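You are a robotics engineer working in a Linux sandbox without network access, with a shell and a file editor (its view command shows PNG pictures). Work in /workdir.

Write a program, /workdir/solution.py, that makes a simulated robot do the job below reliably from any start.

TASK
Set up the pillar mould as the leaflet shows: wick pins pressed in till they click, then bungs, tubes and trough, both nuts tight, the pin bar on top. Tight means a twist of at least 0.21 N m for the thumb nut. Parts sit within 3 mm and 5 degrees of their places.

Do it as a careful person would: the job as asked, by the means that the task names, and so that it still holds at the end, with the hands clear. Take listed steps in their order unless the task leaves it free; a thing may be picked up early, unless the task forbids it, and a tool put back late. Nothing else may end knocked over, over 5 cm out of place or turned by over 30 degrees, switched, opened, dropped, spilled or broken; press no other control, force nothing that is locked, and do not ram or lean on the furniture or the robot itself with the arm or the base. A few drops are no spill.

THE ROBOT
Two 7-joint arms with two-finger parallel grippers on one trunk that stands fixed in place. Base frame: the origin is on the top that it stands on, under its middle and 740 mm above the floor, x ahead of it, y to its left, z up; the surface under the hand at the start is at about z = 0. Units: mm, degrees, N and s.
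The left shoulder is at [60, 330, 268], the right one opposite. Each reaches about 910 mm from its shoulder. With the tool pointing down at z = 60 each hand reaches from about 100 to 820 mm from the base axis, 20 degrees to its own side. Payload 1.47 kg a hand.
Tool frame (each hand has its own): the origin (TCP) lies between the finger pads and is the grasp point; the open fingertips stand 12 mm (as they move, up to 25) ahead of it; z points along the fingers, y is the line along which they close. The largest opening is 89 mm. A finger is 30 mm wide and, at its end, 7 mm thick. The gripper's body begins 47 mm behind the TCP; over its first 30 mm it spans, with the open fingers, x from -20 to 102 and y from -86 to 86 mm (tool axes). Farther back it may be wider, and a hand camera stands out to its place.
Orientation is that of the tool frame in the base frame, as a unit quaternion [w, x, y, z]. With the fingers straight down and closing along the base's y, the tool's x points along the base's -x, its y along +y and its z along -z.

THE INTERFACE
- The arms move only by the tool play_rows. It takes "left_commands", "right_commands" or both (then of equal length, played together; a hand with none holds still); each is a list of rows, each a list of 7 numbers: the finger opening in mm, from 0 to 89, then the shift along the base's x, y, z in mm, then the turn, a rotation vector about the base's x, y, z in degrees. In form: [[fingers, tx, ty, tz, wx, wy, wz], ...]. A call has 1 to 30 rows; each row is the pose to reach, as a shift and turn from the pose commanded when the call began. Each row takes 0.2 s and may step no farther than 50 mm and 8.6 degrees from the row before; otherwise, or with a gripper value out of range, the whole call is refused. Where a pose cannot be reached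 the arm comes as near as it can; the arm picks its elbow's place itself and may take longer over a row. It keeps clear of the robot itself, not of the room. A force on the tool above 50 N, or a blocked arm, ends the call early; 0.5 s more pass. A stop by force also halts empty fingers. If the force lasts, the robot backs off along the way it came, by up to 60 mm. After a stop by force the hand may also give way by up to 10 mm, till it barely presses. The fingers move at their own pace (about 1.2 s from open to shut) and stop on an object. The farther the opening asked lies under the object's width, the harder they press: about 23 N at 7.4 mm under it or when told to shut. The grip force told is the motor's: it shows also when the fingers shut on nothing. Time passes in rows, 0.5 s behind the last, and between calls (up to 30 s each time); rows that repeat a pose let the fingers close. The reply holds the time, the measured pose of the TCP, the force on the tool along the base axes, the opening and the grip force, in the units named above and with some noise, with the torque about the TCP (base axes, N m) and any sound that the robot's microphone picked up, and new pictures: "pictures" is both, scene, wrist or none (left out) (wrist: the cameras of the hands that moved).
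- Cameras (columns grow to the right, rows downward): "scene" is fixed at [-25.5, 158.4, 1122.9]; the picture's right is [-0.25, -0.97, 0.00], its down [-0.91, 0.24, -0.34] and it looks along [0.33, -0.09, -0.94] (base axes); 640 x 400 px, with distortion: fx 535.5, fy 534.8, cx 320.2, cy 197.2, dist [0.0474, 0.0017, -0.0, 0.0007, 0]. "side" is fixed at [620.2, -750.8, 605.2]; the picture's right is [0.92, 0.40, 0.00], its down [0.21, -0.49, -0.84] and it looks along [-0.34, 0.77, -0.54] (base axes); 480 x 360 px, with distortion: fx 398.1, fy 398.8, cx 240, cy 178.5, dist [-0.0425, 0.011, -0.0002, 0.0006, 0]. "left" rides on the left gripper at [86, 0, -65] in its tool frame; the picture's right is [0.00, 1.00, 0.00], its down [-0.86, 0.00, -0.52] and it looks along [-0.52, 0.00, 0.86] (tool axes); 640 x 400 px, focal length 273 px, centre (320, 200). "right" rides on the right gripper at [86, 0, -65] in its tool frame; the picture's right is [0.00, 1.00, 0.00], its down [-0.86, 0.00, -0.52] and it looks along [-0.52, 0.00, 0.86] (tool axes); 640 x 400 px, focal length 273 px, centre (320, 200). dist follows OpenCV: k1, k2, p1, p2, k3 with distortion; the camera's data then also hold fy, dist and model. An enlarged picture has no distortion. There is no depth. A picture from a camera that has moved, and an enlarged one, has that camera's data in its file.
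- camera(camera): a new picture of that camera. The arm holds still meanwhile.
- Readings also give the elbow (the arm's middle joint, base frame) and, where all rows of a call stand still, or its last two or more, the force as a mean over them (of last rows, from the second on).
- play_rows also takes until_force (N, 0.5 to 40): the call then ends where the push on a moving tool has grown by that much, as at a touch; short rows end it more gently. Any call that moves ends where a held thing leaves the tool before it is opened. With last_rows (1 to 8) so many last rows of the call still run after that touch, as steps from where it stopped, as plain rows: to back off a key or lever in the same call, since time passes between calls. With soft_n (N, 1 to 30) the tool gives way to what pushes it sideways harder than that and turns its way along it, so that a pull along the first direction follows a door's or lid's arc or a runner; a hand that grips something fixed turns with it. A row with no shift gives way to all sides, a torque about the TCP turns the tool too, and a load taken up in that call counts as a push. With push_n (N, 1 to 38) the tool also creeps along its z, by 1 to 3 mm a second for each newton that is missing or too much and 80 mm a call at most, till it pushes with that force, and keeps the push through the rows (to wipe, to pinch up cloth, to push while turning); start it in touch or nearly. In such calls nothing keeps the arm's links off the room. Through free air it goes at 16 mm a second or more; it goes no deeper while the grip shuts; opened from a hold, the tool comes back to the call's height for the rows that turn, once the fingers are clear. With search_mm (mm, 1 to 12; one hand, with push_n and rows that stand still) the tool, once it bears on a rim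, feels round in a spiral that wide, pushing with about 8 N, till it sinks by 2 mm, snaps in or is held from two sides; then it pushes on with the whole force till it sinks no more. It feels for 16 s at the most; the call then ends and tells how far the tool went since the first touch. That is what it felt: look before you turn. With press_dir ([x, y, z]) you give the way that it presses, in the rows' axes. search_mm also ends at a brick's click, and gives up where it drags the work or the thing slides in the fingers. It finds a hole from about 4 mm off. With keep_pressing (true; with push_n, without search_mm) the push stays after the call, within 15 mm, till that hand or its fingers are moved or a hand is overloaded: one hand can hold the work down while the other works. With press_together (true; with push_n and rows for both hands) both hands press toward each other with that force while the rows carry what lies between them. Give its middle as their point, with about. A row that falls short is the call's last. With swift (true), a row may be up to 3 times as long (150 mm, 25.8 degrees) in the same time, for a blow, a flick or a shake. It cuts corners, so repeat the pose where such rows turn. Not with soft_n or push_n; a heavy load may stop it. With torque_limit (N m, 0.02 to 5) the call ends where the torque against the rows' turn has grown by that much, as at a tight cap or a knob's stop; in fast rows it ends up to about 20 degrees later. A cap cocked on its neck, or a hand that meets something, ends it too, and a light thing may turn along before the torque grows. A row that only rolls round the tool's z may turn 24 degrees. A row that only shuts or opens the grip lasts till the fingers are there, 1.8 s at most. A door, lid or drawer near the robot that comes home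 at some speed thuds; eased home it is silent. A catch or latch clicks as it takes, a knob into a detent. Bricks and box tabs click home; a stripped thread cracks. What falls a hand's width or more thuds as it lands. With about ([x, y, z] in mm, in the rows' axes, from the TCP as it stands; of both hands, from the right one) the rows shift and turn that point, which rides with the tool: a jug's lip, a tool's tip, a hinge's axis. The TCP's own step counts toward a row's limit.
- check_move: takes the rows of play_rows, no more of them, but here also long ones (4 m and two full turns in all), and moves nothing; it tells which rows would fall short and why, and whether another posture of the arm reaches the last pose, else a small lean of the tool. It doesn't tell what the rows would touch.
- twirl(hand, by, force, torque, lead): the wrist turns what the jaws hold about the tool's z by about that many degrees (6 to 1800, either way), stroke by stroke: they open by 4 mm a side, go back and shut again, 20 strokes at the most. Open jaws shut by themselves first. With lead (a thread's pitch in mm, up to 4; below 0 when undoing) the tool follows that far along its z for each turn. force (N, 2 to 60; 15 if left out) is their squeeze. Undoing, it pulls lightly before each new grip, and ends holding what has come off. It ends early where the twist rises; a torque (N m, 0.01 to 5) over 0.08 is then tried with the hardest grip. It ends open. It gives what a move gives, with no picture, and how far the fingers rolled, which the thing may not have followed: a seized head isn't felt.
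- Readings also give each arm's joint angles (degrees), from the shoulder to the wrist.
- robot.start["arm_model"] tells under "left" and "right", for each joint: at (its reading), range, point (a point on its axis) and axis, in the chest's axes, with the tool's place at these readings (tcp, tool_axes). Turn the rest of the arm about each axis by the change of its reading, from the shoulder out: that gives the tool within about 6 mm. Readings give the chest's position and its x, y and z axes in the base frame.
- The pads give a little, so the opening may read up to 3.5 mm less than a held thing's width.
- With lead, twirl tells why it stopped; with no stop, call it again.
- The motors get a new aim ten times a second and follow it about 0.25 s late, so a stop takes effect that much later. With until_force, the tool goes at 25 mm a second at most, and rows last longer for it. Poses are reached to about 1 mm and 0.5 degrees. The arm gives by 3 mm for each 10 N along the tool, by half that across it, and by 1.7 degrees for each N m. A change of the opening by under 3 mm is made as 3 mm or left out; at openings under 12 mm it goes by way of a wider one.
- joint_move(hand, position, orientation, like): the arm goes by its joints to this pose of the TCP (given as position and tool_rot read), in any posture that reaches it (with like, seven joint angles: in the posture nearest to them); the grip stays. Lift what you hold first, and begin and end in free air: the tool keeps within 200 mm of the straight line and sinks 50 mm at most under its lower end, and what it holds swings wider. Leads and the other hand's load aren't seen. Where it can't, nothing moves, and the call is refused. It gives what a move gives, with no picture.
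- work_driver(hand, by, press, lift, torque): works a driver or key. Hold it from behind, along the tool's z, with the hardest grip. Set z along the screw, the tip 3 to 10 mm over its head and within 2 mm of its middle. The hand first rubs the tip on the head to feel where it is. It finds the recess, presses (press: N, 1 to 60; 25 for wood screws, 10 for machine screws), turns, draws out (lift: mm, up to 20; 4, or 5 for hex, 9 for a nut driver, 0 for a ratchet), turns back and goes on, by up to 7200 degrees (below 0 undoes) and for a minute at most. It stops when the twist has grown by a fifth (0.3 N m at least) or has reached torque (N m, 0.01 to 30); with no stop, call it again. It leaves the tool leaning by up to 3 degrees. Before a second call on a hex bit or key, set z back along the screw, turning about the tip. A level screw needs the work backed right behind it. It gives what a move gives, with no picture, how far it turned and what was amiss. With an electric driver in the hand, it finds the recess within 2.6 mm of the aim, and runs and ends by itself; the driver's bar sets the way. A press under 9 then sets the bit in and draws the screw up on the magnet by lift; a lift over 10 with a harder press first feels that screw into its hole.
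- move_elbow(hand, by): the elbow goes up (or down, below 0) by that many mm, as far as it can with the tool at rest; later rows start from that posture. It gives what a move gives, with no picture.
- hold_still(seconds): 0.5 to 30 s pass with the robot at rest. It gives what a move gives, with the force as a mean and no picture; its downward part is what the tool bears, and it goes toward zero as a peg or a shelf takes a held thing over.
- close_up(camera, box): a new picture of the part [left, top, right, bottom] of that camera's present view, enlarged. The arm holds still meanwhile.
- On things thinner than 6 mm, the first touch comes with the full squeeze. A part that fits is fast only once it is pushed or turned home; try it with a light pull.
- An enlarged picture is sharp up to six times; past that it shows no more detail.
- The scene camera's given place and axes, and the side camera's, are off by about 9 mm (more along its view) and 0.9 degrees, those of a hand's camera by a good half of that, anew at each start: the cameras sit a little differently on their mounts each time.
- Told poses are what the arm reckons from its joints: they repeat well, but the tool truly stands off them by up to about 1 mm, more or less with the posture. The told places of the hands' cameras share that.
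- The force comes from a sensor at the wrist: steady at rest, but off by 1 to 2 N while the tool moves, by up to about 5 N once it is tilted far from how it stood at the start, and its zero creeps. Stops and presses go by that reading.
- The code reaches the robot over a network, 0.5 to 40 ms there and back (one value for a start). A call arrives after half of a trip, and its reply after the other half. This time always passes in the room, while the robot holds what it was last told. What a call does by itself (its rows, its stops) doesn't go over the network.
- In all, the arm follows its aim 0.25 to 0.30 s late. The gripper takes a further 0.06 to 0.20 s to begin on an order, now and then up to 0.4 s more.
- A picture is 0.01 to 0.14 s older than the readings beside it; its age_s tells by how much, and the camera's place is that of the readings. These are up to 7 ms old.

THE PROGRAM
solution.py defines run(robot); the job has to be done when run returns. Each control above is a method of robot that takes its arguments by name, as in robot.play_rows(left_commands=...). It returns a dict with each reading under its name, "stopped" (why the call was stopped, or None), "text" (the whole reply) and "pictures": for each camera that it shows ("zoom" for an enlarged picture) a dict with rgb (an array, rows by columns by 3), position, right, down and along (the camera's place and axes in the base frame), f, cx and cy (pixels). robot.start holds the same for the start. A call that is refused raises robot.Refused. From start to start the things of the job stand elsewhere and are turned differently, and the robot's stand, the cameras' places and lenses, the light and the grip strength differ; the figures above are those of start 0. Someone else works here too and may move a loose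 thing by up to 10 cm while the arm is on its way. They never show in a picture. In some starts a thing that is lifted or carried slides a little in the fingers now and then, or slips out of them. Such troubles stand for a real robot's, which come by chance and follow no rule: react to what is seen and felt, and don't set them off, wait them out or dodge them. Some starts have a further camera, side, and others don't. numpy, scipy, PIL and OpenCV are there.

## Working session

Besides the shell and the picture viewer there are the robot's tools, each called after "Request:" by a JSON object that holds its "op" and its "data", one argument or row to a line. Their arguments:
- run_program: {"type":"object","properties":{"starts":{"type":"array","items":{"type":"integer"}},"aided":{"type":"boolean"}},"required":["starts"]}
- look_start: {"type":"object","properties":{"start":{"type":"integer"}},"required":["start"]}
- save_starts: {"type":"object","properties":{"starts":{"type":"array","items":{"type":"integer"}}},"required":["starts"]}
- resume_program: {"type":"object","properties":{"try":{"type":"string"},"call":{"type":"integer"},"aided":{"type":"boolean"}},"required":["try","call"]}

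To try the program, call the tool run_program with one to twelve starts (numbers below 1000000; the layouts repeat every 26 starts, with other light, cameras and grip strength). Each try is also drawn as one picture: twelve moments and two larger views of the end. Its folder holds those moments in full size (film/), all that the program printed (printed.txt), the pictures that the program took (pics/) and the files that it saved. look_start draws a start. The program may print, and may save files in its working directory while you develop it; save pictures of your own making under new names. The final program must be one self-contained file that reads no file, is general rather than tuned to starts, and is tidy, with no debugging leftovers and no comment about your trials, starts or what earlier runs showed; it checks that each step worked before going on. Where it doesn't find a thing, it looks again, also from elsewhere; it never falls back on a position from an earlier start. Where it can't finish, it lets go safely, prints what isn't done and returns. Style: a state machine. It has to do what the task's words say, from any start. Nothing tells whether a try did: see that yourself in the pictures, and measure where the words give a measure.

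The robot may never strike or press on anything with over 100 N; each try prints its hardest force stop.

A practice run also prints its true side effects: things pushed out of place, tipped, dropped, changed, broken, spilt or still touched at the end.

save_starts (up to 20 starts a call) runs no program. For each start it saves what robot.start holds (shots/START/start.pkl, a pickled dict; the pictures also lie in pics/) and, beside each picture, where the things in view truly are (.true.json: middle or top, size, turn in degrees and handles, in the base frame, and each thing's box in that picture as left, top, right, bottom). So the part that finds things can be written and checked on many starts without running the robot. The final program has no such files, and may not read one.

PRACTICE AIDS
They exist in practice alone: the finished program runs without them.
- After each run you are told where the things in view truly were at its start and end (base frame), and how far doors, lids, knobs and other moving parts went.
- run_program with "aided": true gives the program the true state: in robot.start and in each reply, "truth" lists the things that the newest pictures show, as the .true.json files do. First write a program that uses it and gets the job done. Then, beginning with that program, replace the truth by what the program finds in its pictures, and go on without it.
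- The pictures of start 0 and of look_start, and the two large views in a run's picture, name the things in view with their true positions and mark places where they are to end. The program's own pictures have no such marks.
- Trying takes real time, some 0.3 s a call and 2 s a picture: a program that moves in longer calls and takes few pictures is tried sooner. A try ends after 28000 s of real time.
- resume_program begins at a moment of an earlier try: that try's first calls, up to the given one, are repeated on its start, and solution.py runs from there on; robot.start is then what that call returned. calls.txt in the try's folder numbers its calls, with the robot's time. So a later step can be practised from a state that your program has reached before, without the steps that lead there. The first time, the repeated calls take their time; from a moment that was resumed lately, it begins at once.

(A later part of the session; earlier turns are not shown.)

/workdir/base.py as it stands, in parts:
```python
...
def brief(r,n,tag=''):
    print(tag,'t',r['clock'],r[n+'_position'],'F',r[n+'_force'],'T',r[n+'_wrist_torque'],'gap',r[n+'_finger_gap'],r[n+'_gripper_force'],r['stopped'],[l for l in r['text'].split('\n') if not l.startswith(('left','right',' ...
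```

Request:
{"op": "run_program", "data": {
  "starts": [70,71,72,73]
}}

```text
start 70: the program ran to its end; ended at 2471 s after 1062 calls; force stops 0; side effects: none; picture: runs/049_start70/film.png
truly, at the start (base frame, mm): mould base middle [333.0, 217.0, 63.0], turned -92.0 degrees; bung middle [399.0, 705.0, 10.0], turned -92.0 degrees; mould tube middle [318.0, -249.0, 45.0], turned -134.0 degrees; bung middle [95.0, 566.0, 10.0], turned 132.0 degrees; mould tube middle [108.0, 62.0, 45.0], turned 38.0 degrees; bung middle [195.0, 441.0, 10.0], turned -115.0 degrees; mould tube middle [425.0, 0.0, 45.0], turned -126.0 degrees; bung middle [332.0, 651.0, 10.0], turned -166.0 degrees; mould tube middle [120.0, -175.0, 45.0], turned -52.0 degrees; bung middle [453.0, 545.0, 10.0], turned 90.0 degrees; mould tube middle [184.0, -177.0, 45.0], turned -18.0 degrees; pouring trough middle [235.0, 200.0, 8.0], turned -90.0 degrees; pin bar middle [432.0, 202.0, 8.0], turned -96.0 degrees; wick pin middle [265.0, 595.0, 74.0], turned 87.0 degrees; wick pin middle [263.0, 555.0, 74.0], turned 87.0 degrees; wick pin middle [263.0, 513.0, 74.0], turned 87.0 degrees
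truly, at the end (base frame, mm): mould base middle [333.0, 217.0, 63.0], turned -92.0 degrees; bung middle [399.0, 705.0, 10.0], turned -92.0 degrees; mould tube middle [318.0, -249.0, 45.0], turned -134.0 degrees; bung middle [95.0, 566.0, 10.0], turned 132.0 degrees; mould tube middle [108.0, 62.0, 45.0], turned 38.0 degrees; bung middle [195.0, 441.0, 10.0], turned -115.0 degrees; mould tube middle [425.0, 0.0, 45.0], turned -126.0 degrees; bung middle [332.0, 651.0, 10.0], turned -166.0 degrees; mould tube middle [120.0, -175.0, 45.0], turned -52.0 degrees; bung middle [453.0, 545.0, 10.0], turned 90.0 degrees; mould tube middle [184.0, -177.0, 45.0], turned -18.0 degrees; pouring trough middle [178.0, 99.0, 8.0], turned 88.0 degrees; pin bar middle [432.0, 202.0, 8.0], turned -96.0 degrees; wick pin middle [265.0, 595.0, 74.0], turned 87.0 degrees; wick pin middle [263.0, 513.0, 74.0], turned 87.0 degrees; wick pin middle [170.0, -45.0, 6.0], turned 57.0 degrees
The pin slipped out of the fingers.
The pin slipped out of the fingers.
The pin slipped out of the fingers.
Stopped: harness time cap
Not done: pin at -50, pin at +0, pin at +50, pin at +100, bung at -100, bung at -50, bung at +0, bung at +50, bung at +100, tube at -100, tube at -50, tube at +0, tube at +50, tube at +100, trough at +0, nut at -160, nut at +160, bar at +0

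start 71: the program ran to its end; ended at 1838 s after 1063 calls; force stops 0; side effects: none; picture: runs/049_start71/film.png
truly, at the start (base frame, mm): mould base middle [330.0, -87.0, 63.0], turned -87.0 degrees; bung middle [100.0, -30.0, 10.0], turned 26.0 degrees; mould tube middle [291.0, -430.0, 45.0], turned 32.0 degrees; bung middle [147.0, 77.0, 10.0], turned 141.0 degrees; mould tube middle [446.0, -376.0, 45.0], turned 43.0 degrees; bung middle [406.0, 359.0, 10.0], turned -160.0 degrees; mould tube middle [136.0, -253.0, 45.0], turned -118.0 degrees; bung middle [498.0, 260.0, 10.0], turned 12.0 degrees; mould tube middle [417.0, -517.0, 45.0], turned 69.0 degrees; bung middle [132.0, 169.0, 10.0], turned -154.0 degrees; mould tube middle [98.0, -413.0, 45.0], turned 86.0 degrees; pouring trough middle [226.0, -77.0, 8.0], turned -91.0 degrees; pin bar middle [456.0, -147.0, 8.0], turned -89.0 degrees; wick pin middle [324.0, 357.0, 74.0], turned 70.0 degrees; wick pin middle [310.0, 319.0, 74.0], turned 70.0 degrees; wick pin middle [298.0, 279.0, 74.0], turned 70.0 degrees
truly, at the end (base frame, mm): mould base middle [330.0, -87.0, 63.0], turned -87.0 degrees; bung middle [328.0, -36.0, 22.0], turned 58.0 degrees; mould tube middle [328.0, -37.0, 61.0], turned 125.0 degrees; bung middle [331.0, -86.0, 22.0], turned -51.0 degrees; mould tube middle [325.0, 14.0, 61.0], turned 106.0 degrees; bung middle [333.0, -136.0, 22.0], turned 136.0 degrees; mould tube middle [333.0, -136.0, 61.0], turned -102.0 degrees; bung middle [335.0, -187.0, 22.0], turned -131.0 degrees; mould tube middle [331.0, -86.0, 61.0], turned 148.0 degrees; bung middle [325.0, 14.0, 22.0], turned 174.0 degrees; mould tube middle [98.0, -413.0, 45.0], turned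 86.0 degrees; pouring trough middle [226.0, -77.0, 8.0], turned -91.0 degrees; pin bar middle [456.0, -147.0, 8.0], turned -89.0 degrees; wick pin middle [328.0, -37.0, 80.0], turned 12.0 degrees; wick pin middle [333.0, -136.0, 80.0], turned -25.0 degrees; wick pin middle [325.0, 13.0, 80.0], turned -25.0 degrees
The bung slipped out of the fingers.
The bung slipped out of the fingers.
The bung slipped out of the fingers.
The tube slipped out of the fingers.
Stopped: finding a tube within reach for -100 did not work
Not done: tube at -100, trough at +0, nut at -160, nut at +160, bar at +0

start 72: the program ran to its end; ended at 2500 s after 1268 calls; force stops 0; side effects: pressed on wallx+ with the arm or base; picture: runs/049_start72/film.png
truly, at the start (base frame, mm): mould base middle [334.0, 2.0, 63.0], turned -94.0 degrees; bung middle [409.0, 358.0, 10.0], turned 116.0 degrees; mould tube middle [91.0, -49.0, 45.0], turned 120.0 degrees; bung middle [478.0, 312.0, 10.0], turned 56.0 degrees; mould tube middle [129.0, -215.0, 45.0], turned -116.0 degrees; bung middle [392.0, 266.0, 10.0], turned 38.0 degrees; mould tube middle [103.0, -152.0, 45.0], turned 137.0 degrees; bung middle [97.0, 207.0, 10.0], turned 14.0 degrees; mould tube middle [344.0, -308.0, 45.0], turned -94.0 degrees; bung middle [448.0, 180.0, 10.0], turned -82.0 degrees; mould tube middle [259.0, -332.0, 45.0], turned -176.0 degrees; pouring trough middle [229.0, 22.0, 8.0], turned -91.0 degrees; pin bar middle [428.0, -28.0, 8.0], turned -94.0 degrees; wick pin middle [273.0, 388.0, 74.0], turned 109.0 degrees; wick pin middle [287.0, 350.0, 74.0], turned 109.0 degrees; wick pin middle [303.0, 312.0, 74.0], turned 109.0 degrees
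truly, at the end (base frame, mm): mould base middle [334.0, 2.0, 63.0], turned -94.0 degrees; bung middle [337.0, 52.0, 22.0], turned 38.0 degrees; mould tube middle [337.0, 52.0, 61.0], turned 101.0 degrees; bung middle [333.0, 1.0, 22.0], turned -8.0 degrees; mould tube middle [331.0, -48.0, 61.0], turned 42.0 degrees; bung middle [331.0, -48.0, 22.0], turned -22.0 degrees; mould tube middle [333.0, 1.0, 61.0], turned 122.0 degrees; bung middle [341.0, 102.0, 22.0], turned 23.0 degrees; mould tube middle [341.0, 102.0, 61.0], turned -162.0 degrees; bung middle [327.0, -98.0, 22.0], turned -135.0 degrees; mould tube middle [327.0, -98.0, 61.0], turned 15.0 degrees; pouring trough middle [333.0, 1.0, 114.0], turned -94.0 degrees; pin bar middle [484.0, -35.0, 9.0], turned -95.0 degrees; wick pin middle [334.0, 2.0, 80.0], turned 26.0 degrees; wick pin middle [337.0, 52.0, 80.0], turned 83.0 degrees; wick pin middle [330.0, -48.0, 80.0], turned 84.0 degrees
The bar slipped out of the fingers.
The tube slipped out of the fingers.
The tube slipped out of the fingers.
The tube slipped out of the fingers.
The tube slipped out of the fingers.
The tube slipped out of the fingers.
The nut slipped out of the fingers.
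Stopped: harness time cap
Not done: bar at +0

start 73: the program ran to its end; ended at 2442 s after 1474 calls; force stops 0; side effects: none; picture: runs/049_start73/film.png
truly, at the start (base frame, mm): mould base middle [334.0, 16.0, 63.0], turned -90.0 degrees; bung middle [555.0, 443.0, 10.0], turned -93.0 degrees; mould tube middle [415.0, -430.0, 45.0], turned 66.0 degrees; bung middle [359.0, 343.0, 10.0], turned 57.0 degrees; mould tube middle [539.0, -219.0, 45.0], turned -153.0 degrees; bung middle [279.0, 525.0, 10.0], turned 56.0 degrees; mould tube middle [399.0, -336.0, 45.0], turned 163.0 degrees; bung middle [442.0, 261.0, 10.0], turned 179.0 degrees; mould tube middle [346.0, -411.0, 45.0], turned -120.0 degrees; bung middle [290.0, 412.0, 10.0], turned 52.0 degrees; mould tube middle [268.0, -364.0, 45.0], turned 90.0 degrees; pouring trough middle [155.0, 30.0, 8.0], turned 68.0 degrees; pin bar middle [435.0, -61.0, 8.0], turned 81.0 degrees; wick pin middle [152.0, 410.0, 74.0], turned 105.0 degrees; wick pin middle [163.0, 371.0, 74.0], turned 105.0 degrees; wick pin middle [176.0, 332.0, 74.0], turned 105.0 degrees
truly, at the end (base frame, mm): mould base middle [334.0, 16.0, 63.0], turned -90.0 degrees; bung middle [334.0, 17.0, 22.0], turned -151.0 degrees; mould tube middle [333.0, -85.0, 61.0], turned 140.0 degrees; bung middle [333.0, -84.0, 22.0], turned -7.0 degrees; mould tube middle [335.0, 116.0, 61.0], turned -169.0 degrees; bung middle [334.0, 66.0, 22.0], turned -15.0 degrees; mould tube middle [334.0, 66.0, 61.0], turned -138.0 degrees; bung middle [335.0, 116.0, 22.0], turned -122.0 degrees; mould tube middle [333.0, -33.0, 61.0], turned -46.0 degrees; bung middle [333.0, -34.0, 22.0], turned -18.0 degrees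; mould tube middle [334.0, 17.0, 61.0], turned 164.0 degrees; pouring trough middle [334.0, 16.0, 114.0], turned 89.0 degrees; pin bar middle [435.0, -61.0, 8.0], turned 81.0 degrees; wick pin middle [334.0, -34.0, 80.0], turned 91.0 degrees; wick pin middle [334.0, 16.0, 80.0], turned -32.0 degrees; wick pin middle [334.0, 66.0, 80.0], turned 45.0 degrees
The bung slipped out of the fingers.
The bung slipped out of the fingers.
The trough slipped out of the fingers.
The trough slipped out of the fingers.
The nut slipped out of the fingers.
Stopped: harness time cap
Not done: nut at +160, bar at +0
```

```bash
cd /workdir; cat > b.sh <<'F'
#!/bin/bash
# b.sh runs : only the unusual lines
for d in "$@"; do ./brief.sh $(basename $d) | sed -E 's/ \{pt [0-9]+ ([-0-9.]+)\}/ \1/g; s/locate //g' | grep -v -E '^[0-9]+: \w+ -?[0-9]+ [lr] \([-0-9 ]+\)( lean-?[0-9]+)?( RELAY)?( \[approach->choose\]| T[0-9.]+| p+| SNAP(, THUD)?@[0-9]+| THUD@[0-9]+| POP@[0-9]+| w[0-9]+!?)*$' | cut -c1-${W:-260}; done
F
chmod +x b.sh; ./b.sh runs/049*
```

```text
== 049_start70
121: pin 100 l (260 475) {inject} THUD@137 {pin [151, 154, 157] 316,275,15/88} 0.0 0.0 0.0 0.0 0.0 0.0
169: pin 100 l (303 209) lean8 RELAY T39.1 T41.9 {pin [200, 203, 206] 475,232,3/90 510,189,29/90} 0.0 0.5 0.0 1.0 -0.9 0.9
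218: pin 100 l (474 300) RELAY T29.7 {pin [239, 242, 245] 475,234,3/90 511,179,30/91} 0.0 0.5 0.0 0.7 -1.0 0.2
257: pin 100 l (474 301) RELAY T27.7 {pin [281, 284, 287] 476,232,3/90 513,181,29/89} 0.0 0.7 0.0 0.8 -1.0 0.3
299: pin 100 l (475 300) lean8 RELAY T27.9 LEFT@309 {pin [324, 327, 330] 474,233,2/90 514,188,28/90} 0.0 0.5 0.0 0.8 -0.7 0.9
342: pin 100 l (472 300) lean8 RELAY T27.0 {pin [378, 382, 385] NONE} {pin [388, 391, 394] NONE} {pin [409, 412, 416] NONE} {pin [423, 427, 430] NONE} {pin [434, 439, 443] NONE} {pin [446, 449, 452] NONE} {pin [468, 471, 474] 513,176,29/90} 0.0 0.0 0.0 0.0 0.0
486: pin 100 l (511 244) lean-55 {pin [508, 511, 514] 513,178,30/92} 0.0 0.0 0.0 0.0 0.0 0.0
526: pin 100 r (514 111) lean-55 {pin [553, 556, 559] 514,180,29/89 515,137,28/92} 0.0 0.0 0.0 0.0 0.0 0.0
571: pin 100 l (517 112) lean-38 T56.9 {pin [593, 596, 599] 514,178,29/91 516,132,29/91} 0.0 0.0 0.0 0.0 0.0 0.0
611: pin 100 r (516 111) lean-38 {pin [638, 641, 644] 514,178,28/90} 0.0 0.0 0.0 0.0 0.0 0.0
656: pin 100 r (516 111) lean38 {pin [683, 686, 689] 514,178,28/91 516,132,29/91} 0.0 0.0 0.0 0.0 0.0 0.0
701: pin 100 l (516 111) lean38 {pin [723, 726, 729] NONE} {pin [732, 735, 738] 514,177,29/89 516,129,28/90} 0.0 0.0 0.0 0.0 0.0 0.0
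750: pin 100 l (517 109) lean-20 T65.0 {pin [772, 775, 778] 514,180,29/92} 0.0 0.0 0.0 0.0 0.0 0.0
790: pin 100 r (515 113) lean-55 T58.3 p {pin [817, 820, 823] NONE} {pin [826, 829, 832] 514,177,30/92 516,131,29/89} 0.0 0.0 0.0 0.0 0.0 0.0
844: pin 100 l (516 109) lean-20 T73.8 {pin [865, 868, 871] 516,132,29/90} 0.0 0.0 0.0 0.0 0.0 0.0
883: pin 100 r (519 64) lean-55 {pin [910, 913, 916] 517,134,28/92} 0.0 0.0 0.0 0.0 0.0 0.0
928: pin 100 r (518 66) lean-55 T57.8 p {pin [953, 956, 959] 516,188,29/89} 0.0 0.0 0.0 0.0 0.0 0.0
971: pin 100 l (519 120) lean38 {pin [993, 996, 999] 519,134,29/91 516,188,29/90} 0.0 0.0 0.0 0.0 0.0 0.0
1011: pin 100 l (521 66) lean-38 T57.6 {pin [1033, 1036, 1039] NONE} {pin [1042, 1045, 1048] 516,185,29/89} 0.0 0.0 0.0 0.0 0.0 0.0 END real 2755
== 049_start71
60: pin -100 l (283 245) T122.8 T123.8 T114.5 {out 102.5} T122.9 T123.2 T115.8 ppp SNAP@102
185: pin 0 l (269 207) lean-15 T134.4 T133.1 {out 121.1} T141.7 T133.1 {out 121.1} T142.1 T141.8 T134.3 ppp SNAP@227
230: bung -100 l (497 258) THUD, THUD@245 LEFT@245 {bung [259, 262, 265] 450,91,10/0}
265: bung -100 r (450 91) {inject} THUD@283 {bung [298, 301, 304] 352,-20,22/178}
304: bung -100 r (353 -20) lean35 RELAY T30.8 {bung [335, 338, 341] 324,-511,15/104}
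341: bung -100 r (316 -517) RELAY T26.7 {bung [371, 374, 377] 321,-513,15/104}
377: bung -100 r (313 -519) RELAY T26.5 {bung [408, 411, 414] 321,-511,15/108}
414: bung -100 r (317 -502) lean35 RELAY T28.7 {bung [445, 448, 451] 311,-512,10/0}
451: bung -100 r (311 -512) THUD@465 LEFT@465 {bung [480, 483, 486] 313,-513,10/179}
486: bung -100 r (313 -514) lean35 RELAY T28.2 {bung [517, 520, 523] 300,-514,15/104}
523: bung -100 r (293 -520) lean25 RELAY T28.2 {bung [554, 557, 560] 296,-520,10/0}
781: tube 0 r (417 -516) THUD@795 LEFT@795 {tube [810, 813, 816] 381,-472,19/91}
816: tube 0 r (353 -437) lean35 RELAY T68.9 {tube [847, 850, 853] 380,-482,45/0}
879: tube -50 r (136 -251) lean-30 RELAY chk-short@885 [grasp->choose]
885: tube -50 r (136 -251) lean-30 RELAY chk-short@892 [grasp->choose]
892: tube -50 r (136 -251) lean30 RELAY nomark@906 T97.8
948: tube -100 r (99 -412) lean30 RELAY chk-short@954 [grasp->choose]
954: tube -100 r (99 -412) lean30 RELAY chk-short@961 [grasp->choose]
961: tube -100 r (99 -412) lean30 RELAY chk-short@968 [grasp->choose]
968: tube -100 r (99 -412) lean40 RELAY chk-short@975 [grasp->choose]
975: tube -100 r (99 -412) lean40 RELAY chk-short@982 [grasp->choose]
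982: tube -100 r (99 -412) lean40 RELAY chk-short@989 [grasp->choose]
989: tube -100 r (99 -412) lean40 RELAY chk-short@996 [grasp->choose] END real 1988
== 049_start72
62: pin -100 l (327 240) T121.3 T121.9 T113.2 {out 101.2} T120.0 ppp SNAP@97
100: bar 100 r (429 -27) RELAY LEFT@116 no-bar@122 no-bar@131 {bar [131, 134, 137] 484,-35,8/0}
137: pin 100 l (315 276) T122.6 T123.1 T113.9 {out 101.9} T115.2 ppp SNAP@173
229: pin 0 l (276 390) T121.4 T121.8 T113.6 {out 101.6} T114.7 ppp SNAP@263
370: bung 100 l (101 203) lean-30 RELAY BLOCKED@392 T36.2
458: tube 100 r (342 -308) {inject} THUD@476 {tube [491, 494, 497] 420,-80,18/89}
497: tube 100 r (384 -53) lean25 RELAY T46.9 {tube [528, 531, 534] 423,-230,45/0}
619: tube 0 r (102 -153) lean-15 RELAY nomark@634 T92.6
654: tube 0 l (132 -87) {inject} THUD@670 {tube [686, 689, 692] 237,-41,35/90}
692: tube 0 r (280 -25) lean35 RELAY T67.5 {tube [728, 732, 735] 133,-59,45/0}
735: tube 0 l (133 -59) THUD@752 LEFT@752 {tube [772, 776, 779] 130,-61,45/0}
839: tube -50 r (132 -85) {inject} THUD@854 {tube [869, 873, 876] 188,-61,30/73}
876: tube -50 l (145 -61) lean-30 RELAY REFUSED@889 THUD@895 LEFT@895 {tube [915, 919, 922] 134,-60,45/0}
1006: trough 0 l (228 21) T146.4 {slid} T29.8
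1105: nut 160 r (202 -412) lean-15 RELAY THUD@1120 LEFT@1120 {nut [1141, 1145, 1149] 240,-387,15/91}
1149: nut 160 r (238 -399) lean-30 RELAY T30.9 {nut [1185, 1188, 1191] 292,-422,15/93}
1191: nut 160 r (284 -431) lean35 RELAY T26.3 {nut [1224, 1227, 1230] 415,-401,12/0}
1230: nut 160 r (416 -401) nomark@1249 nomark@1250 nomark@1250 T163.8 T163.3 w157 w154 w151 w153! END real 3080
== 049_start73
61: pin -100 l (195 258) lean15 T123.3 T123.6 T115.0 {out 103.0} T116.2 ppp SNAP@98
128: pin -50 l (154 412) lean15 T123.9 T125.0 T115.2 {out 103.2} T116.3 pppp SNAP@163
166: pin 50 l (174 331) lean15 T122.7 T124.1 T115.2 {out 103.2} T122.0 ppp SNAP@199
229: bung -100 l (440 259) {inject} THUD@245 {bung [261, 264, 267] 357,-8,22/0}
323: bung 0 l (556 439) nomark@335 THUD@346
349: bung 50 l (278 528) {inject} THUD@365 {bung [384, 387, 393] 326,442,11/170}
393: bung 50 l (324 442) lean35 RELAY chk-short@398
398: bung 50 l (324 442) lean35 RELAY T27.4 {bung [429, 432, 435] 370,441,16/105}
435: bung 50 l (370 432) lean15 RELAY T24.9 {bung [468, 471, 474] 444,432,10/0}
500: bung 100 l (357 -8) lean-55 T57.2 p {bung [523, 526, 529] 369,2,22/0 334,-33,22/0 335,16,22/0}
533: bung 100 r (380 -3) lean15 RELAY T49.2 {bung [558, 561, 564] 369,1,22/0 334,-33,22/0 335,16,22/0}
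564: bung 100 l (369 1) lean20 T59.1 p {bung [588, 591, 594] 374,3,22/0 334,-33,22/0 336,17,22/0}
621: bung 100 l (428 113) nomark@628 {bung [642, 645, 648] 467,190,13/0}
702: tube 50 r (399 -336) {slid} T92.1
833: trough 0 l (150 32) {inject} THUD@852 no-trough@857 no-trough@868 {trough [868, 871, 875] 166,28,8/0}
875: trough 0 l (166 28) {inject} THUD@892 no-trough@897 no-trough@907 {trough [907, 911, 914] 183,32,8/0}
940: nut -160 r (402 -260) {inject} THUD@958 {nut [973, 976, 979] 375,-213,12/0}
1010: nut 160 r (211 -279) lean-15 RELAY no-nut@1015 {nut [1034, 1038, 1042] 210,-280,12/0}
1042: nut 160 r (210 -280) lean-15 RELAY no-nut@1048 {nut [1067, 1071, 1075] 210,-280,12/0}
1075: nut 160 r (210 -280) lean-15 RELAY no-nut@1081 {nut [1100, 1104, 1108] 210,-281,12/0}
1108: nut 160 r (210 -281) lean-15 RELAY no-nut@1114 {nut [1133, 1137, 1141] 210,-281,12/0}
1141: nut 160 r (210 -281) lean-15 RELAY no-nut@1147 {nut [1166, 1170, 1174] 210,-280,12/0}
1174: nut 160 r (210 -280) lean-15 RELAY no-nut@1180 {nut [1199, 1203, 1207] 210,-280,12/0}
1207: nut 160 r (210 -280) lean-15 RELAY no-nut@1213 {nut [1232, 1236, 1240] 210,-280,12/0}
1240: nut 160 r (210 -280) lean-15 RELAY no-nut@1246 {nut [1265, 1269, 1273] 210,-280,12/0}
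1273: nut 160 r (210 -280) lean-15 RELAY no-nut@1279 {nut [1298, 1302, 1306] 210,-280,12/0}
1306: nut 160 r (210 -280) lean-15 RELAY no-nut@1312 {nut [1331, 1335, 1339] 210,-281,12/0}
1339: nut 160 r (210 -281) lean-15 RELAY no-nut@1345 {nut [1364, 1368, 1372] 210,-281,12/0}
1372: nut 160 r (210 -280) lean-15 RELAY no-nut@1378 {nut [1397, 1401, 1405] 210,-281,12/0}
1405: nut 160 r (210 -280) lean-15 RELAY no-nut@1411 {nut [1430, 1434, 1438] 210,-280,12/0}
1438: nut 160 r (210 -280) lean-15 RELAY no-nut@1444 {nut [1463, 1467, 1471] 210,-280,12/0} END real 2727
```

```bash
cd /workdir && wc -l src/*.py && cat src/a_geometry.py src/b_view.py
```

```text
   212 src/a_geometry.py
   152 src/b_view.py
   111 src/c_find.py
   180 src/c_pose.py
   182 src/d_arm.py
   347 src/e_room.py
   170 src/e_upright.py
   629 src/f_job.py
  1983 total
"""Sets up the pillar mould: pins, bungs, tubes, trough, nuts and pin bar, in that order.

Both hand cameras are calibrated on the mould's sockets, the table is surveyed, and a state
machine then fetches each part, fits it and checks it. Lengths are in mm, angles in degrees.
"""
import re
from collections import Counter
from copy import copy
from dataclasses import dataclass, replace
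from functools import partial
from itertools import chain, combinations, islice, product

import cv2
import numpy as np
from scipy.ndimage import gaussian_filter, maximum_filter
from scipy.optimize import least_squares
from scipy.spatial.transform import Rotation

UP = np.array([0.0, 0.0, 1.0])
TOOL_DOWN = np.diag([-1.0, 1.0, -1.0])
CAMERA_AT = np.array([86.0, 0.0, -65.0])
CAMERA_AXES = np.array([[0.0, 1.0, 0.0], [-0.8561, 0.0, -0.5168], [-0.5168, 0.0, 0.8561]])
PICTURE, FOCAL = np.array([640, 400]), 273.0
COLUMNS = np.array([[60.0, 330.0, 0.0], [60.0, -330.0, 0.0]])
CARRY_HEIGHT = 285.0
BACK_WALL, WALL_GAP = 725.0, 22.0    # the wall ahead, and the gap between the table's left edge and the wall there


# ---------------------------------------------------------------- geometry

def turn(vector):
    return Rotation.from_rotvec(vector, degrees=True).as_matrix()


def turn_of(matrix):
    return Rotation.from_matrix(matrix).as_rotvec(degrees=True)


def heading(degrees):
    angle = np.radians(degrees)
    return np.stack([np.cos(angle), np.sin(angle), np.zeros_like(angle)], -1)


def bearing(vector):
    return float(np.degrees(np.arctan2(vector[1], vector[0])))


def wrap(degrees, period=360.0):
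    return (degrees + period / 2) % period - period / 2


def at(point, z):
    return np.array([point[0], point[1], z], float)


def apart(a, b):
    return float(np.hypot(a[0] - b[0], a[1] - b[1]))


def unit(vectors):
    return vectors / (np.linalg.norm(vectors, axis=-1, keepdims=True) + 1e-9)


def attitude(yaw, lean=0.0):
    """Fingers down, the camera looking toward yaw; a lean tips the fingers that way too."""
    return turn([0, 0, yaw]) @ turn([0, -lean, 0]) @ TOOL_DOWN


def yaw_of(tool):
    return bearing(tool[:, 1]) - 90


def finger_reach(gap):
    """How far the fingertips stand ahead of the TCP."""
    return float(np.interp(gap, [0, 12, 26, 40, 60, 75, 89], [24.4, 25.3, 25.1, 24.0, 20.9, 17.0, 12.0]))


@dataclass(eq=False)
class Pose:
    """Where something stands: the middle of its foot, and the direction of its length."""
    centre: np.ndarray
    yaw: float = 0.0

    def point(self, along=0.0, z=0.0, across=0.0):
        return self.centre + along * heading(self.yaw) + across * heading(self.yaw + 90) + z * UP


# ---------------------------------------------------------------- the parts

def bright(colours):
    return colours[..., 0].copy()


def dark(colours):
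    return -colours[..., 0]


def warm(colours):
    return (colours[..., 0] - colours[..., 2]) / (colours.sum(-1) + 30)


def ruddy(colours):
    return (colours[..., 0] - colours[..., 1]) / (colours.sum(-1) + 30)


@dataclass(frozen=True)
class Marks:
    """A row of level circles by which a thing is measured; shade falls outward across their rims."""
    places: tuple
    z: float
    radius: float
    shade: object


@dataclass(frozen=True, eq=False)
class Kind:
    """A thing's size and marks, how it is gripped and where it goes on the mould."""
    name: str
    length: float
    width: float
    height: float
    marks: Marks = None
    tip: float = 0.0        # the fingertips' height over its foot
    opening: float = 0.0    # of the fingers, before the grip
    gap: float = 0.0        # what the fingers read when they hold it
    slots: tuple = ()       # its places along the base
    above: float = 0.0      # the height of its foot just before it meets the mould
    seat: float = 0.0       # the height of its foot when it is home

    @property
    def long(self):
        return self.length > self.width


SOCKETS, STUDS, MIDDLE = (-100.0, -50.0, 0.0, 50.0, 100.0), (-160.0, 160.0), (0.0,)
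BASE = Kind("base", 360, 90, 12, Marks(SOCKETS, 22, 5.3, bright))
POST, SOCKET = Kind("post", 15, 15, 126), Kind("socket", 11, 11, 22)
LEAFLET = Kind("leaflet", 425, 24, 0)
BLOCK = Kind("block", 200, 39, 28, Marks((-80.0, -40.0, 0.0, 40.0, 80.0), 28, 2.7, dark))
PIN = Kind("pin", 4, 4, 135, None, 77.3, 24, 4, SOCKETS, 28, 12.5)
BUNG = Kind("bung", 34, 34, 20, Marks(MIDDLE, 20, 2.25, dark), 8.8, 42, 21, SOCKETS, 152, 12)
TUBE = Kind("tube", 32, 32, 90, Marks(MIDDLE, 90, 14, dark), 67.3, 48, 31, SOCKETS, 156, 16)
TROUGH = Kind("trough", 350, 52, 16, Marks(SOCKETS, 3.8, 11.6, warm), 3.6, 61, 52, MIDDLE, 155, 106)
NUT = Kind("nut", 30, 30, 24, Marks(MIDDLE, 24, 3.7, dark), 12.2, 46, 29, STUDS, 132, 111)
BAR = Kind("bar", 260, 18, 16, Marks(SOCKETS, 16, 3.4, dark), 4.5, 27, 18, MIDDLE, 154, 122)
ORDER = (PIN, BUNG, TUBE, TROUGH, NUT, BAR)
LYING_TUBE = Kind("lying tube", 90, 22, 24)
PIN_FOOT = 6.0
RIMS = {PIN: ((0, 2), (135, 2)), BUNG: ((0, 17), (4, 17), (20, 10.5)), TUBE: ((0, 16), (90, 16)),
        NUT: ((0, 8.2), (12, 14.8), (24, 14.8))}    # the height and radius of the circles that span each round part
FLANGES = Marks(SOCKETS, 16, 17, ruddy)


@dataclass(eq=False)
class Thing(Pose):
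    kind: Kind = None

    def middle(self):
        return self.point(z=self.kind.height / 2)

    def outline_distance(self, points):
        """How far these points lie outside its footprint."""
        offset = np.asarray(points, float)[..., :2] - self.centre[:2]
        if not self.kind.long:
            return np.linalg.norm(offset, axis=-1) - self.kind.width / 2
        beyond = np.abs(offset @ heading(self.yaw + np.array([0, 90]))[:, :2].T) - [self.kind.length / 2, self.kind.width / 2]
        return np.linalg.norm(np.maximum(beyond, 0), axis=-1) + np.minimum(beyond.max(-1), 0)

    def surface(self):
        """Points on its top and down its sides."""
        length, width, height = self.kind.length, self.kind.width, self.kind.height
        if self.kind.long:
            grid = np.meshgrid(*(np.linspace(-size / 2, size / 2, int(size / 9) + 2) for size in (length, width)))
            return self.point(grid[0].reshape(-1, 1), height, grid[1].reshape(-1, 1))
        ring = width / 2 * heading(np.linspace(0, 360, int(width / 2.5) + 4, endpoint=False))
        return np.vstack([self.point(z=z) + ring for z in np.arange(height, 5, -20)] + [self.point(z=height)])

    def body(self):
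        """Points all over it, down to its foot."""
        return np.vstack([self.surface() - share * min(self.kind.height, 20) * UP for share in (0, 0.45, 0.9)])


@dataclass(eq=False)
class Fallen(Thing):
    """A round part that does not stand upright; its axis runs from its foot to its top."""
    axis: np.ndarray = None
    sure: bool = False      # whether a pin's point has been told from its foot

    def point(self, along=0.0, z=0.0, across=0.0):
        return self.centre + z * self.axis

    def tilt(self):
        return float(np.degrees(np.arccos(np.clip(self.axis[2], -1, 1))))

    def end_for_end(self):
        return Fallen(self.point(z=self.kind.height), self.yaw + 180, self.kind, -self.axis, self.sure)

    def outline_distance(self, points):
        offset, run = (np.asarray(points, float) - self.centre)[..., :2], self.kind.height * self.axis[:2]
        share = np.clip(offset @ run / (run @ run + 1e-6), 0, 1)
        return np.linalg.norm(offset - share[..., None] * run, axis=-1) - self.kind.width / 2

    def surface(self):
        side = heading(self.yaw + 90)
        ring = heading(np.arange(0, 360, 30.0))[:, :2] @ np.array([side, np.cross(self.axis, side)])
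        heights, radii = np.array(RIMS[self.kind]).T
        return np.vstack([self.point(z=z) + np.interp(z, heights, radii) * ring
                          for z in np.linspace(0, self.kind.height, int(self.kind.height / 6) + 2)])

    body = surface


# ---------------------------------------------------------------- pictures

class View:
    """A hand camera's picture, placed in the base frame by way of the camera's mount."""

    def __init__(self, picture, tcp, gap, mount):
        self.rgb, self.gap = picture["rgb"].astype(np.float32), gap
        self.f, self.centre = picture["f"], np.array([picture["cx"], picture["cy"]])
        told = np.array([picture["right"], picture["down"], picture["along"]]).T @ CAMERA_AXES
        self.tool, self.tcp = Rotation.from_matrix(told).as_matrix(), np.array(tcp, float)
        self.wood = wood_tint(self.rgb)
        self.set_mount(mount)

    def set_mount(self, mount):
        self.place = self.tcp + self.tool @ (CAMERA_AT + mount[:3])
        self.axes = turn(mount[3:]) @ CAMERA_AXES @ self.tool.T

    def project(self, points):
        seen = (np.asarray(points, float) - self.place) @ self.axes.T
        return self.centre + self.f * seen[..., :2] / np.maximum(seen[..., 2:], 1e-3)

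    def shows(self, points, margin=0.0):
        pixels = self.project(points)
        return ((pixels > margin) & (pixels < np.array(self.rgb.shape[1::-1]) - margin)).all(-1)

    def behind_fingers(self, points):
        """Whether the hand's own fingers hide these points."""
        eye = (self.place - self.tcp) @ self.tool
        sight = (points - self.place) @ self.tool
        hidden = np.zeros(sight.shape[:-1], bool)
        for face in (-16.0, 0.0, 16.0):
            share = (face - eye[0]) / np.minimum(sight[..., 0], -1e-6)
            side = np.abs(eye[1] + share * sight[..., 1]) - self.gap / 2
            back = finger_reach(self.gap) + 2 - eye[2] - share * sight[..., 2]
            hidden |= (share < 1) & (back > 0) & (side > -2) & (side < 10 + 0.6 * back)
        return hidden

    def grain(self, point):
        """The size of a pixel at this point."""
        return float((point - self.place) @ self.axes[2] / self.f)

    def at_height(self, point, z):
        """Where the line of sight to this point passes the height z."""
        return self.place + (point - self.place) * (z - self.place[2]) / (point[2] - self.place[2])

    def sample(self, points, layer=None):
        pixels = (self.project(points) - 0.5).astype(np.float32)
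        return cv2.remap(self.rgb if layer is None else layer, pixels[..., 0], pixels[..., 1], cv2.INTER_LINEAR, borderMode=cv2.BORDER_REPLICATE)

    def plan(self, centre, half, step, yaw=0.0):
        """The picture laid flat on the level square round centre: its colours and their places."""
        along, across = (np.arange(-h, h + step / 2, step) for h in np.broadcast_to(half, 2))
        places = centre + along[:, None, None] * heading(yaw) + across[None, :, None] * heading(yaw + 90)
        return self.sample(places), places


def ring_map(plan, radius):
    """From -1 to 1: how steadily the plan darkens outward on a circle of this radius (in cells)."""
    smooth = cv2.GaussianBlur(plan, (0, 0), 0.8)
    down, right = cv2.Sobel(smooth, cv2.CV_32F, 0, 1), cv2.Sobel(smooth, cv2.CV_32F, 1, 0)
    size = np.hypot(down, right)
    size += np.percentile(size, 80) + 1e-6
    rows, columns = np.mgrid[-int(radius + 3):int(radius + 4), -int(radius + 3):int(radius + 4)]
    rows, columns = rows - rows.mean(), columns - columns.mean()
    distance = np.hypot(rows, columns) + 1e-9
    weight = np.exp(-0.5 * ((distance - radius) / 0.8) ** 2)
    weight /= weight.sum() * distance
    return -(cv2.filter2D(down / size, -1, weight * rows) + cv2.filter2D(right / size, -1, weight * columns))


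def best_place(score, places):
    cell = np.unravel_index(score.argmax(), score.shape)
    return places[cell].copy(), float(score[cell])


def fit_circle(view, shade, centre, radius, reach):
    """Fits a level circle to the edge where shade(colours) falls outward.

    Gives its centre, its radius and the share of its rim that was found.
    """
    centre, spokes = np.array(centre, float), heading(np.arange(0, 360, 4.0))
    pixel = max(view.grain(centre), 0.1)
    slope, index = np.c_[spokes[:, :2], np.ones(len(spokes))], np.arange(len(spokes))
    for width in (max(reach, 2.5 * pixel), max(reach / 2, 2.5 * pixel), 2.5 * pixel):
        steps = np.arange(-width - 2 * pixel, width + 2 * pixel, pixel / 2)
        profile = shade(view.sample(centre + spokes[:, None] * (radius + steps)[None, :, None]))
        fall = cv2.GaussianBlur(-np.gradient(profile, axis=1), (9, 1), 1.5)
        peak = fall[:, 3:-3].argmax(1) + 3
        before, top, after = (fall[index, peak + k] for k in (-1, 0, 1))
        edge = steps[peak] + np.clip((before - after) / np.minimum(2 * (before - 2 * top + after), -1e-9), -1, 1) * pixel / 2
        weight = np.ones(len(edge))
        for _ in range(10):
            change = np.linalg.lstsq(slope * weight[:, None], edge * weight, rcond=None)[0]
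            miss = edge - slope @ change
            weight = (1 + (miss / max(0.3 * pixel, np.median(np.abs(miss)))) ** 2) ** -0.75
        centre[:2] += change[:2]
        radius += change[2]
    return centre, radius, float(np.mean((np.abs(miss) < max(0.8 * pixel, 0.02 * radius, 0.25)) & (top > 0)))


def find_marks(view, pose, marks, slack):
    """The marks that this picture shows within slack of their places, as pairs of place and centre."""
    step = marks.radius / 10
    shown = [along for along in marks.places
             if view.shows(pose.point(along, marks.z), 20) and not view.behind_fingers(pose.point(along, marks.z))]
    maps = []
    for along in shown:
        colours, places = view.plan(pose.point(along, marks.z), slack + 1.5 * marks.radius, step)
        inside = np.linalg.norm(places - pose.point(along, marks.z), axis=-1) < slack
        maps.append((ring_map(marks.shade(colours), 10) * inside, places))
    if not maps:
        return []
    play = 2 * int(2.5 / step) + 1
    together = sum(maximum_filter(score, play) for score, _ in maps)
    near = maximum_filter(together >= together.max() - 1e-6, play)
    found = []
    for along, (score, places) in zip(shown, maps):
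        centre, strength = best_place(score * near, places)
        if strength > 0.33 and view.shows(centre, 5 + marks.radius / view.grain(centre)):
            centre, radius, share = fit_circle(view, marks.shade, centre, marks.radius, 0.15 * marks.radius)
            if share > 0.55 and abs(radius - marks.radius) < 0.4 + 0.08 * marks.radius:
                found.append((along, centre))
    return found


def measure(view, pose, marks, slack):
    """The pose that the marks in this picture give, or None where it shows none."""
    found = find_marks(view, pose, marks, slack)
    if not found:
        return None
    alongs, centres = (np.array(part) for part in zip(*found))
    yaw = pose.yaw
    if np.ptp(alongs) >= 80:
        yaw += wrap(bearing((alongs - alongs.mean()) @ centres) - yaw)
    return Pose(at(np.median(centres - alongs[:, None] * heading(yaw), axis=0), pose.centre[2]), yaw)


def adjust(sightings, base, mount):
    """The camera's mount and the base's pose that fit the pixels of the sockets best, and the misfit."""
    def misses(x):
        pose, out = Pose(at(x[6:8], 0), x[8]), []
        for view, pixels in sightings:
            view.set_mount(x[:6])
            for along, pixel in pixels:
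                point = pose.point(along, BASE.marks.z)
                out.append((view.project(point) - pixel) * view.grain(point))
        return np.r_[np.ravel(out), x[:3] / 100, x[3:6] / 5]

    fit = least_squares(misses, np.r_[mount, base.centre[:2], base.yaw], loss="soft_l1", f_scale=0.3)
    return fit.x[:6], Pose(at(fit.x[6:8], 0), fit.x[8]), float(np.percentile(np.abs(misses(fit.x)[:-6]), 80))
```

```bash
cd /workdir && cat src/c_find.py
```

```text
# ---------------------------------------------------------------- finding things

def tints(colours):
    """Red against green, green against blue, and brightness, as logarithms."""
    logs = np.log(colours + 8)
    return np.stack([logs[..., 0] - logs[..., 1], logs[..., 1] - logs[..., 2], logs[..., 1]], -1)


def wood_tint(rgb):
    """The tint of the table top, which is what most of the warm pixels show."""
    tint = tints(cv2.blur(rgb, (5, 5))[::4, ::4]).reshape(-1, 3)
    wooden = tint[(tint[:, 0] > 0.15) & (tint[:, 1] > 0.15) & (tint[:, 2] > 3.7)]
    return np.median(wooden if len(wooden) > 100 else tint, axis=0)


def qualities(colours, wood):
    """How red, tan, grey and so on these colours are: 0 for the table, about 1 for a part."""
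    tint = tints(colours)
    reddish, golden, light = tint[..., 0], tint[..., 1], tint[..., 2] - wood[2]
    hue = golden - reddish * wood[1] / wood[0]
    grey = np.clip((0.7 - (reddish + golden) / (wood[0] + wood[1])) / 0.45, 0, 1)
    green = np.clip((0.25 * golden + wood[0] - 0.33 - reddish) / 0.15, 0, 1)
    glare = np.clip((light - 0.5) / 0.3, 0, 1)
    tan = np.minimum(hue / 0.13, (wood[0] + 0.02 - reddish) / 0.1)
    return {"red": -hue / 0.6, "tan": tan * (1 - grey), "grey": grey, "green": green * (1 - glare),
            "brass": np.maximum((hue - 0.15) / 0.3 * (1 - grey), glare), "dark": (-light - 0.3) / 0.6}


def overhead(views, centre, half, step):
    """Qualities of the level patch round centre, as most of the views see them, and their places."""
    layers = {}
    for view in views:
        colours, places = view.plan(centre, half, step)
        unseen = ~view.shows(places) | view.behind_fingers(places)
        for name, layer in qualities(cv2.GaussianBlur(colours, (0, 0), 0.6), view.wood).items():
            layers.setdefault(name, []).append(np.where(unseen, np.inf, np.clip(layer, 0, 1)))
    seen = np.isfinite(layers["red"]).sum(0)
    middle = np.stack([np.maximum(seen - 1, 0) // 2, seen // 2]).clip(0, len(views) - 1)
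    maps = {name: np.where(seen > 0, np.take_along_axis(np.sort(stack, 0), middle, 0).mean(0), 0).astype(np.float32)
            for name, stack in layers.items()}
    return dict(maps, seen=seen > 0), places


def band(layer, step, inner, outer):
    """The mean of a layer between two radii round each cell."""
    reach = int(outer / step) + 1
    distance = np.hypot(*np.mgrid[-reach:reach + 1, -reach:reach + 1]) * step
    kernel = np.clip((outer - distance) / step + 0.5, 0, 1) * np.clip((distance - inner) / step + 0.5, 0, 1)
    return cv2.filter2D(layer, -1, kernel / kernel.sum())


def round_score(kind, maps, step):
    """How well each cell does as the middle of this round thing."""
    if kind is BUNG:
        return band(maps["red"], step, 3, 13) - band(maps["red"], step, 22, 28)
    if kind is NUT:
        return band(maps["brass"], step, 5, 13) - band(maps["brass"], step, 20, 26)
    rim = band(maps["grey"], step, 14, 16) - band(maps["grey"], step, 18, 21)
    hollow = band(maps["dark"], step, -1, 12) - band(maps["dark"], step, 14.5, 16)
    return 1.5 * np.minimum(rim, hollow)


def long_score(kind, maps, step, yaw):
    """How well each cell does as the middle of this long thing, lying at this yaw."""
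    layer = maps[{BASE: "green", BLOCK: "tan", BAR: "tan"}.get(kind, "grey")]
    side = int(np.hypot(*layer.shape))
    spin = np.array([heading(yaw + 90), heading(yaw)])[:, 1::-1]
    warp = np.c_[spin, side / 2 - spin @ (np.array(layer.shape[::-1]) - 1) / 2]
    upright = cv2.warpAffine(np.dstack([layer, maps["seen"]]).astype(np.float32), warp, (side, side))

    def mean(length, width, along=0.0, across=0.0):
        box = cv2.blur(upright, (2 * round(width / step / 2 - 0.5) + 1, 2 * round(length / step / 2 - 0.5) + 1))
        return np.roll(box[..., 0] / (0.3 + 0.7 * np.maximum(box[..., 1], 0.45)), (-round(along / step), -round(across / step)), (0, 1))

    near, far = (mean(kind.length, 10, across=way * (kind.width / 2 + 10)) for way in (1, -1))
    ends = sum(mean(20, kind.width, along=way * (kind.length / 2 + 12)) for way in (1, -1))
    flanks = near + 1 - far if kind is LEAFLET else np.maximum(near, far)
    score = mean(kind.length, kind.width - 2) - 0.15 * ends - flanks
    return cv2.warpAffine(score, warp, layer.shape[::-1], flags=cv2.INTER_LINEAR | cv2.WARP_INVERSE_MAP)


def search(kind, views, centre, half, least=0.5):
    """Poses where this kind of thing stands in the level patch round centre, the likeliest first."""
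    step = 3.0 if kind.long else 1.5
    level = {TROUGH: 6.0, BUNG: 15.0}.get(kind, kind.height)
    maps, places = overhead(views, centre + level * UP, np.add(half, kind.length / 2 + 15), step)
    yaws = np.arange(0, 180, 2.5) if kind.long else [0.0]
    scores = np.array([long_score(kind, maps, step, yaw) if kind.long else round_score(kind, maps, step) for yaw in yaws])
    score, which = scores.max(0), scores.argmax(0)
    score[(np.abs(places - at(centre, 0))[..., :2] > half).any(-1)] = 0
    score *= score == maximum_filter(score, 7)
    found = []
    for cell in np.argsort(-score, axis=None)[:np.count_nonzero(score > least)]:
        place = places.reshape(-1, 3)[cell]
        if all(apart(place, other.centre) > max(0.6 * kind.length, 28) for other in found):
            found.append(Pose(at(place, centre[2]), float(yaws[which.flat[cell]])))
    return found


def table_edge(views):
    """How far to the left the table top is seen to reach: a wall may stand right behind it."""
    layers = []
    for view in views:
        colours, places = view.plan(np.array([330.0, 680.0, 0.0]), (200, 300), 2.0)
        unseen = ~view.shows(places) | view.behind_fingers(places)
        layers.append(np.ma.array(tints(colours)[..., :2].sum(-1), mask=unseen))
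    colour = np.ma.vstack(layers)
    profile = np.where(colour.count(0) > 40, np.ma.median(colour, axis=0).filled(0), 0)
    return float(places[0, np.cumsum(profile - 0.68 * np.median(profile[:40])).argmax(), 1])
```

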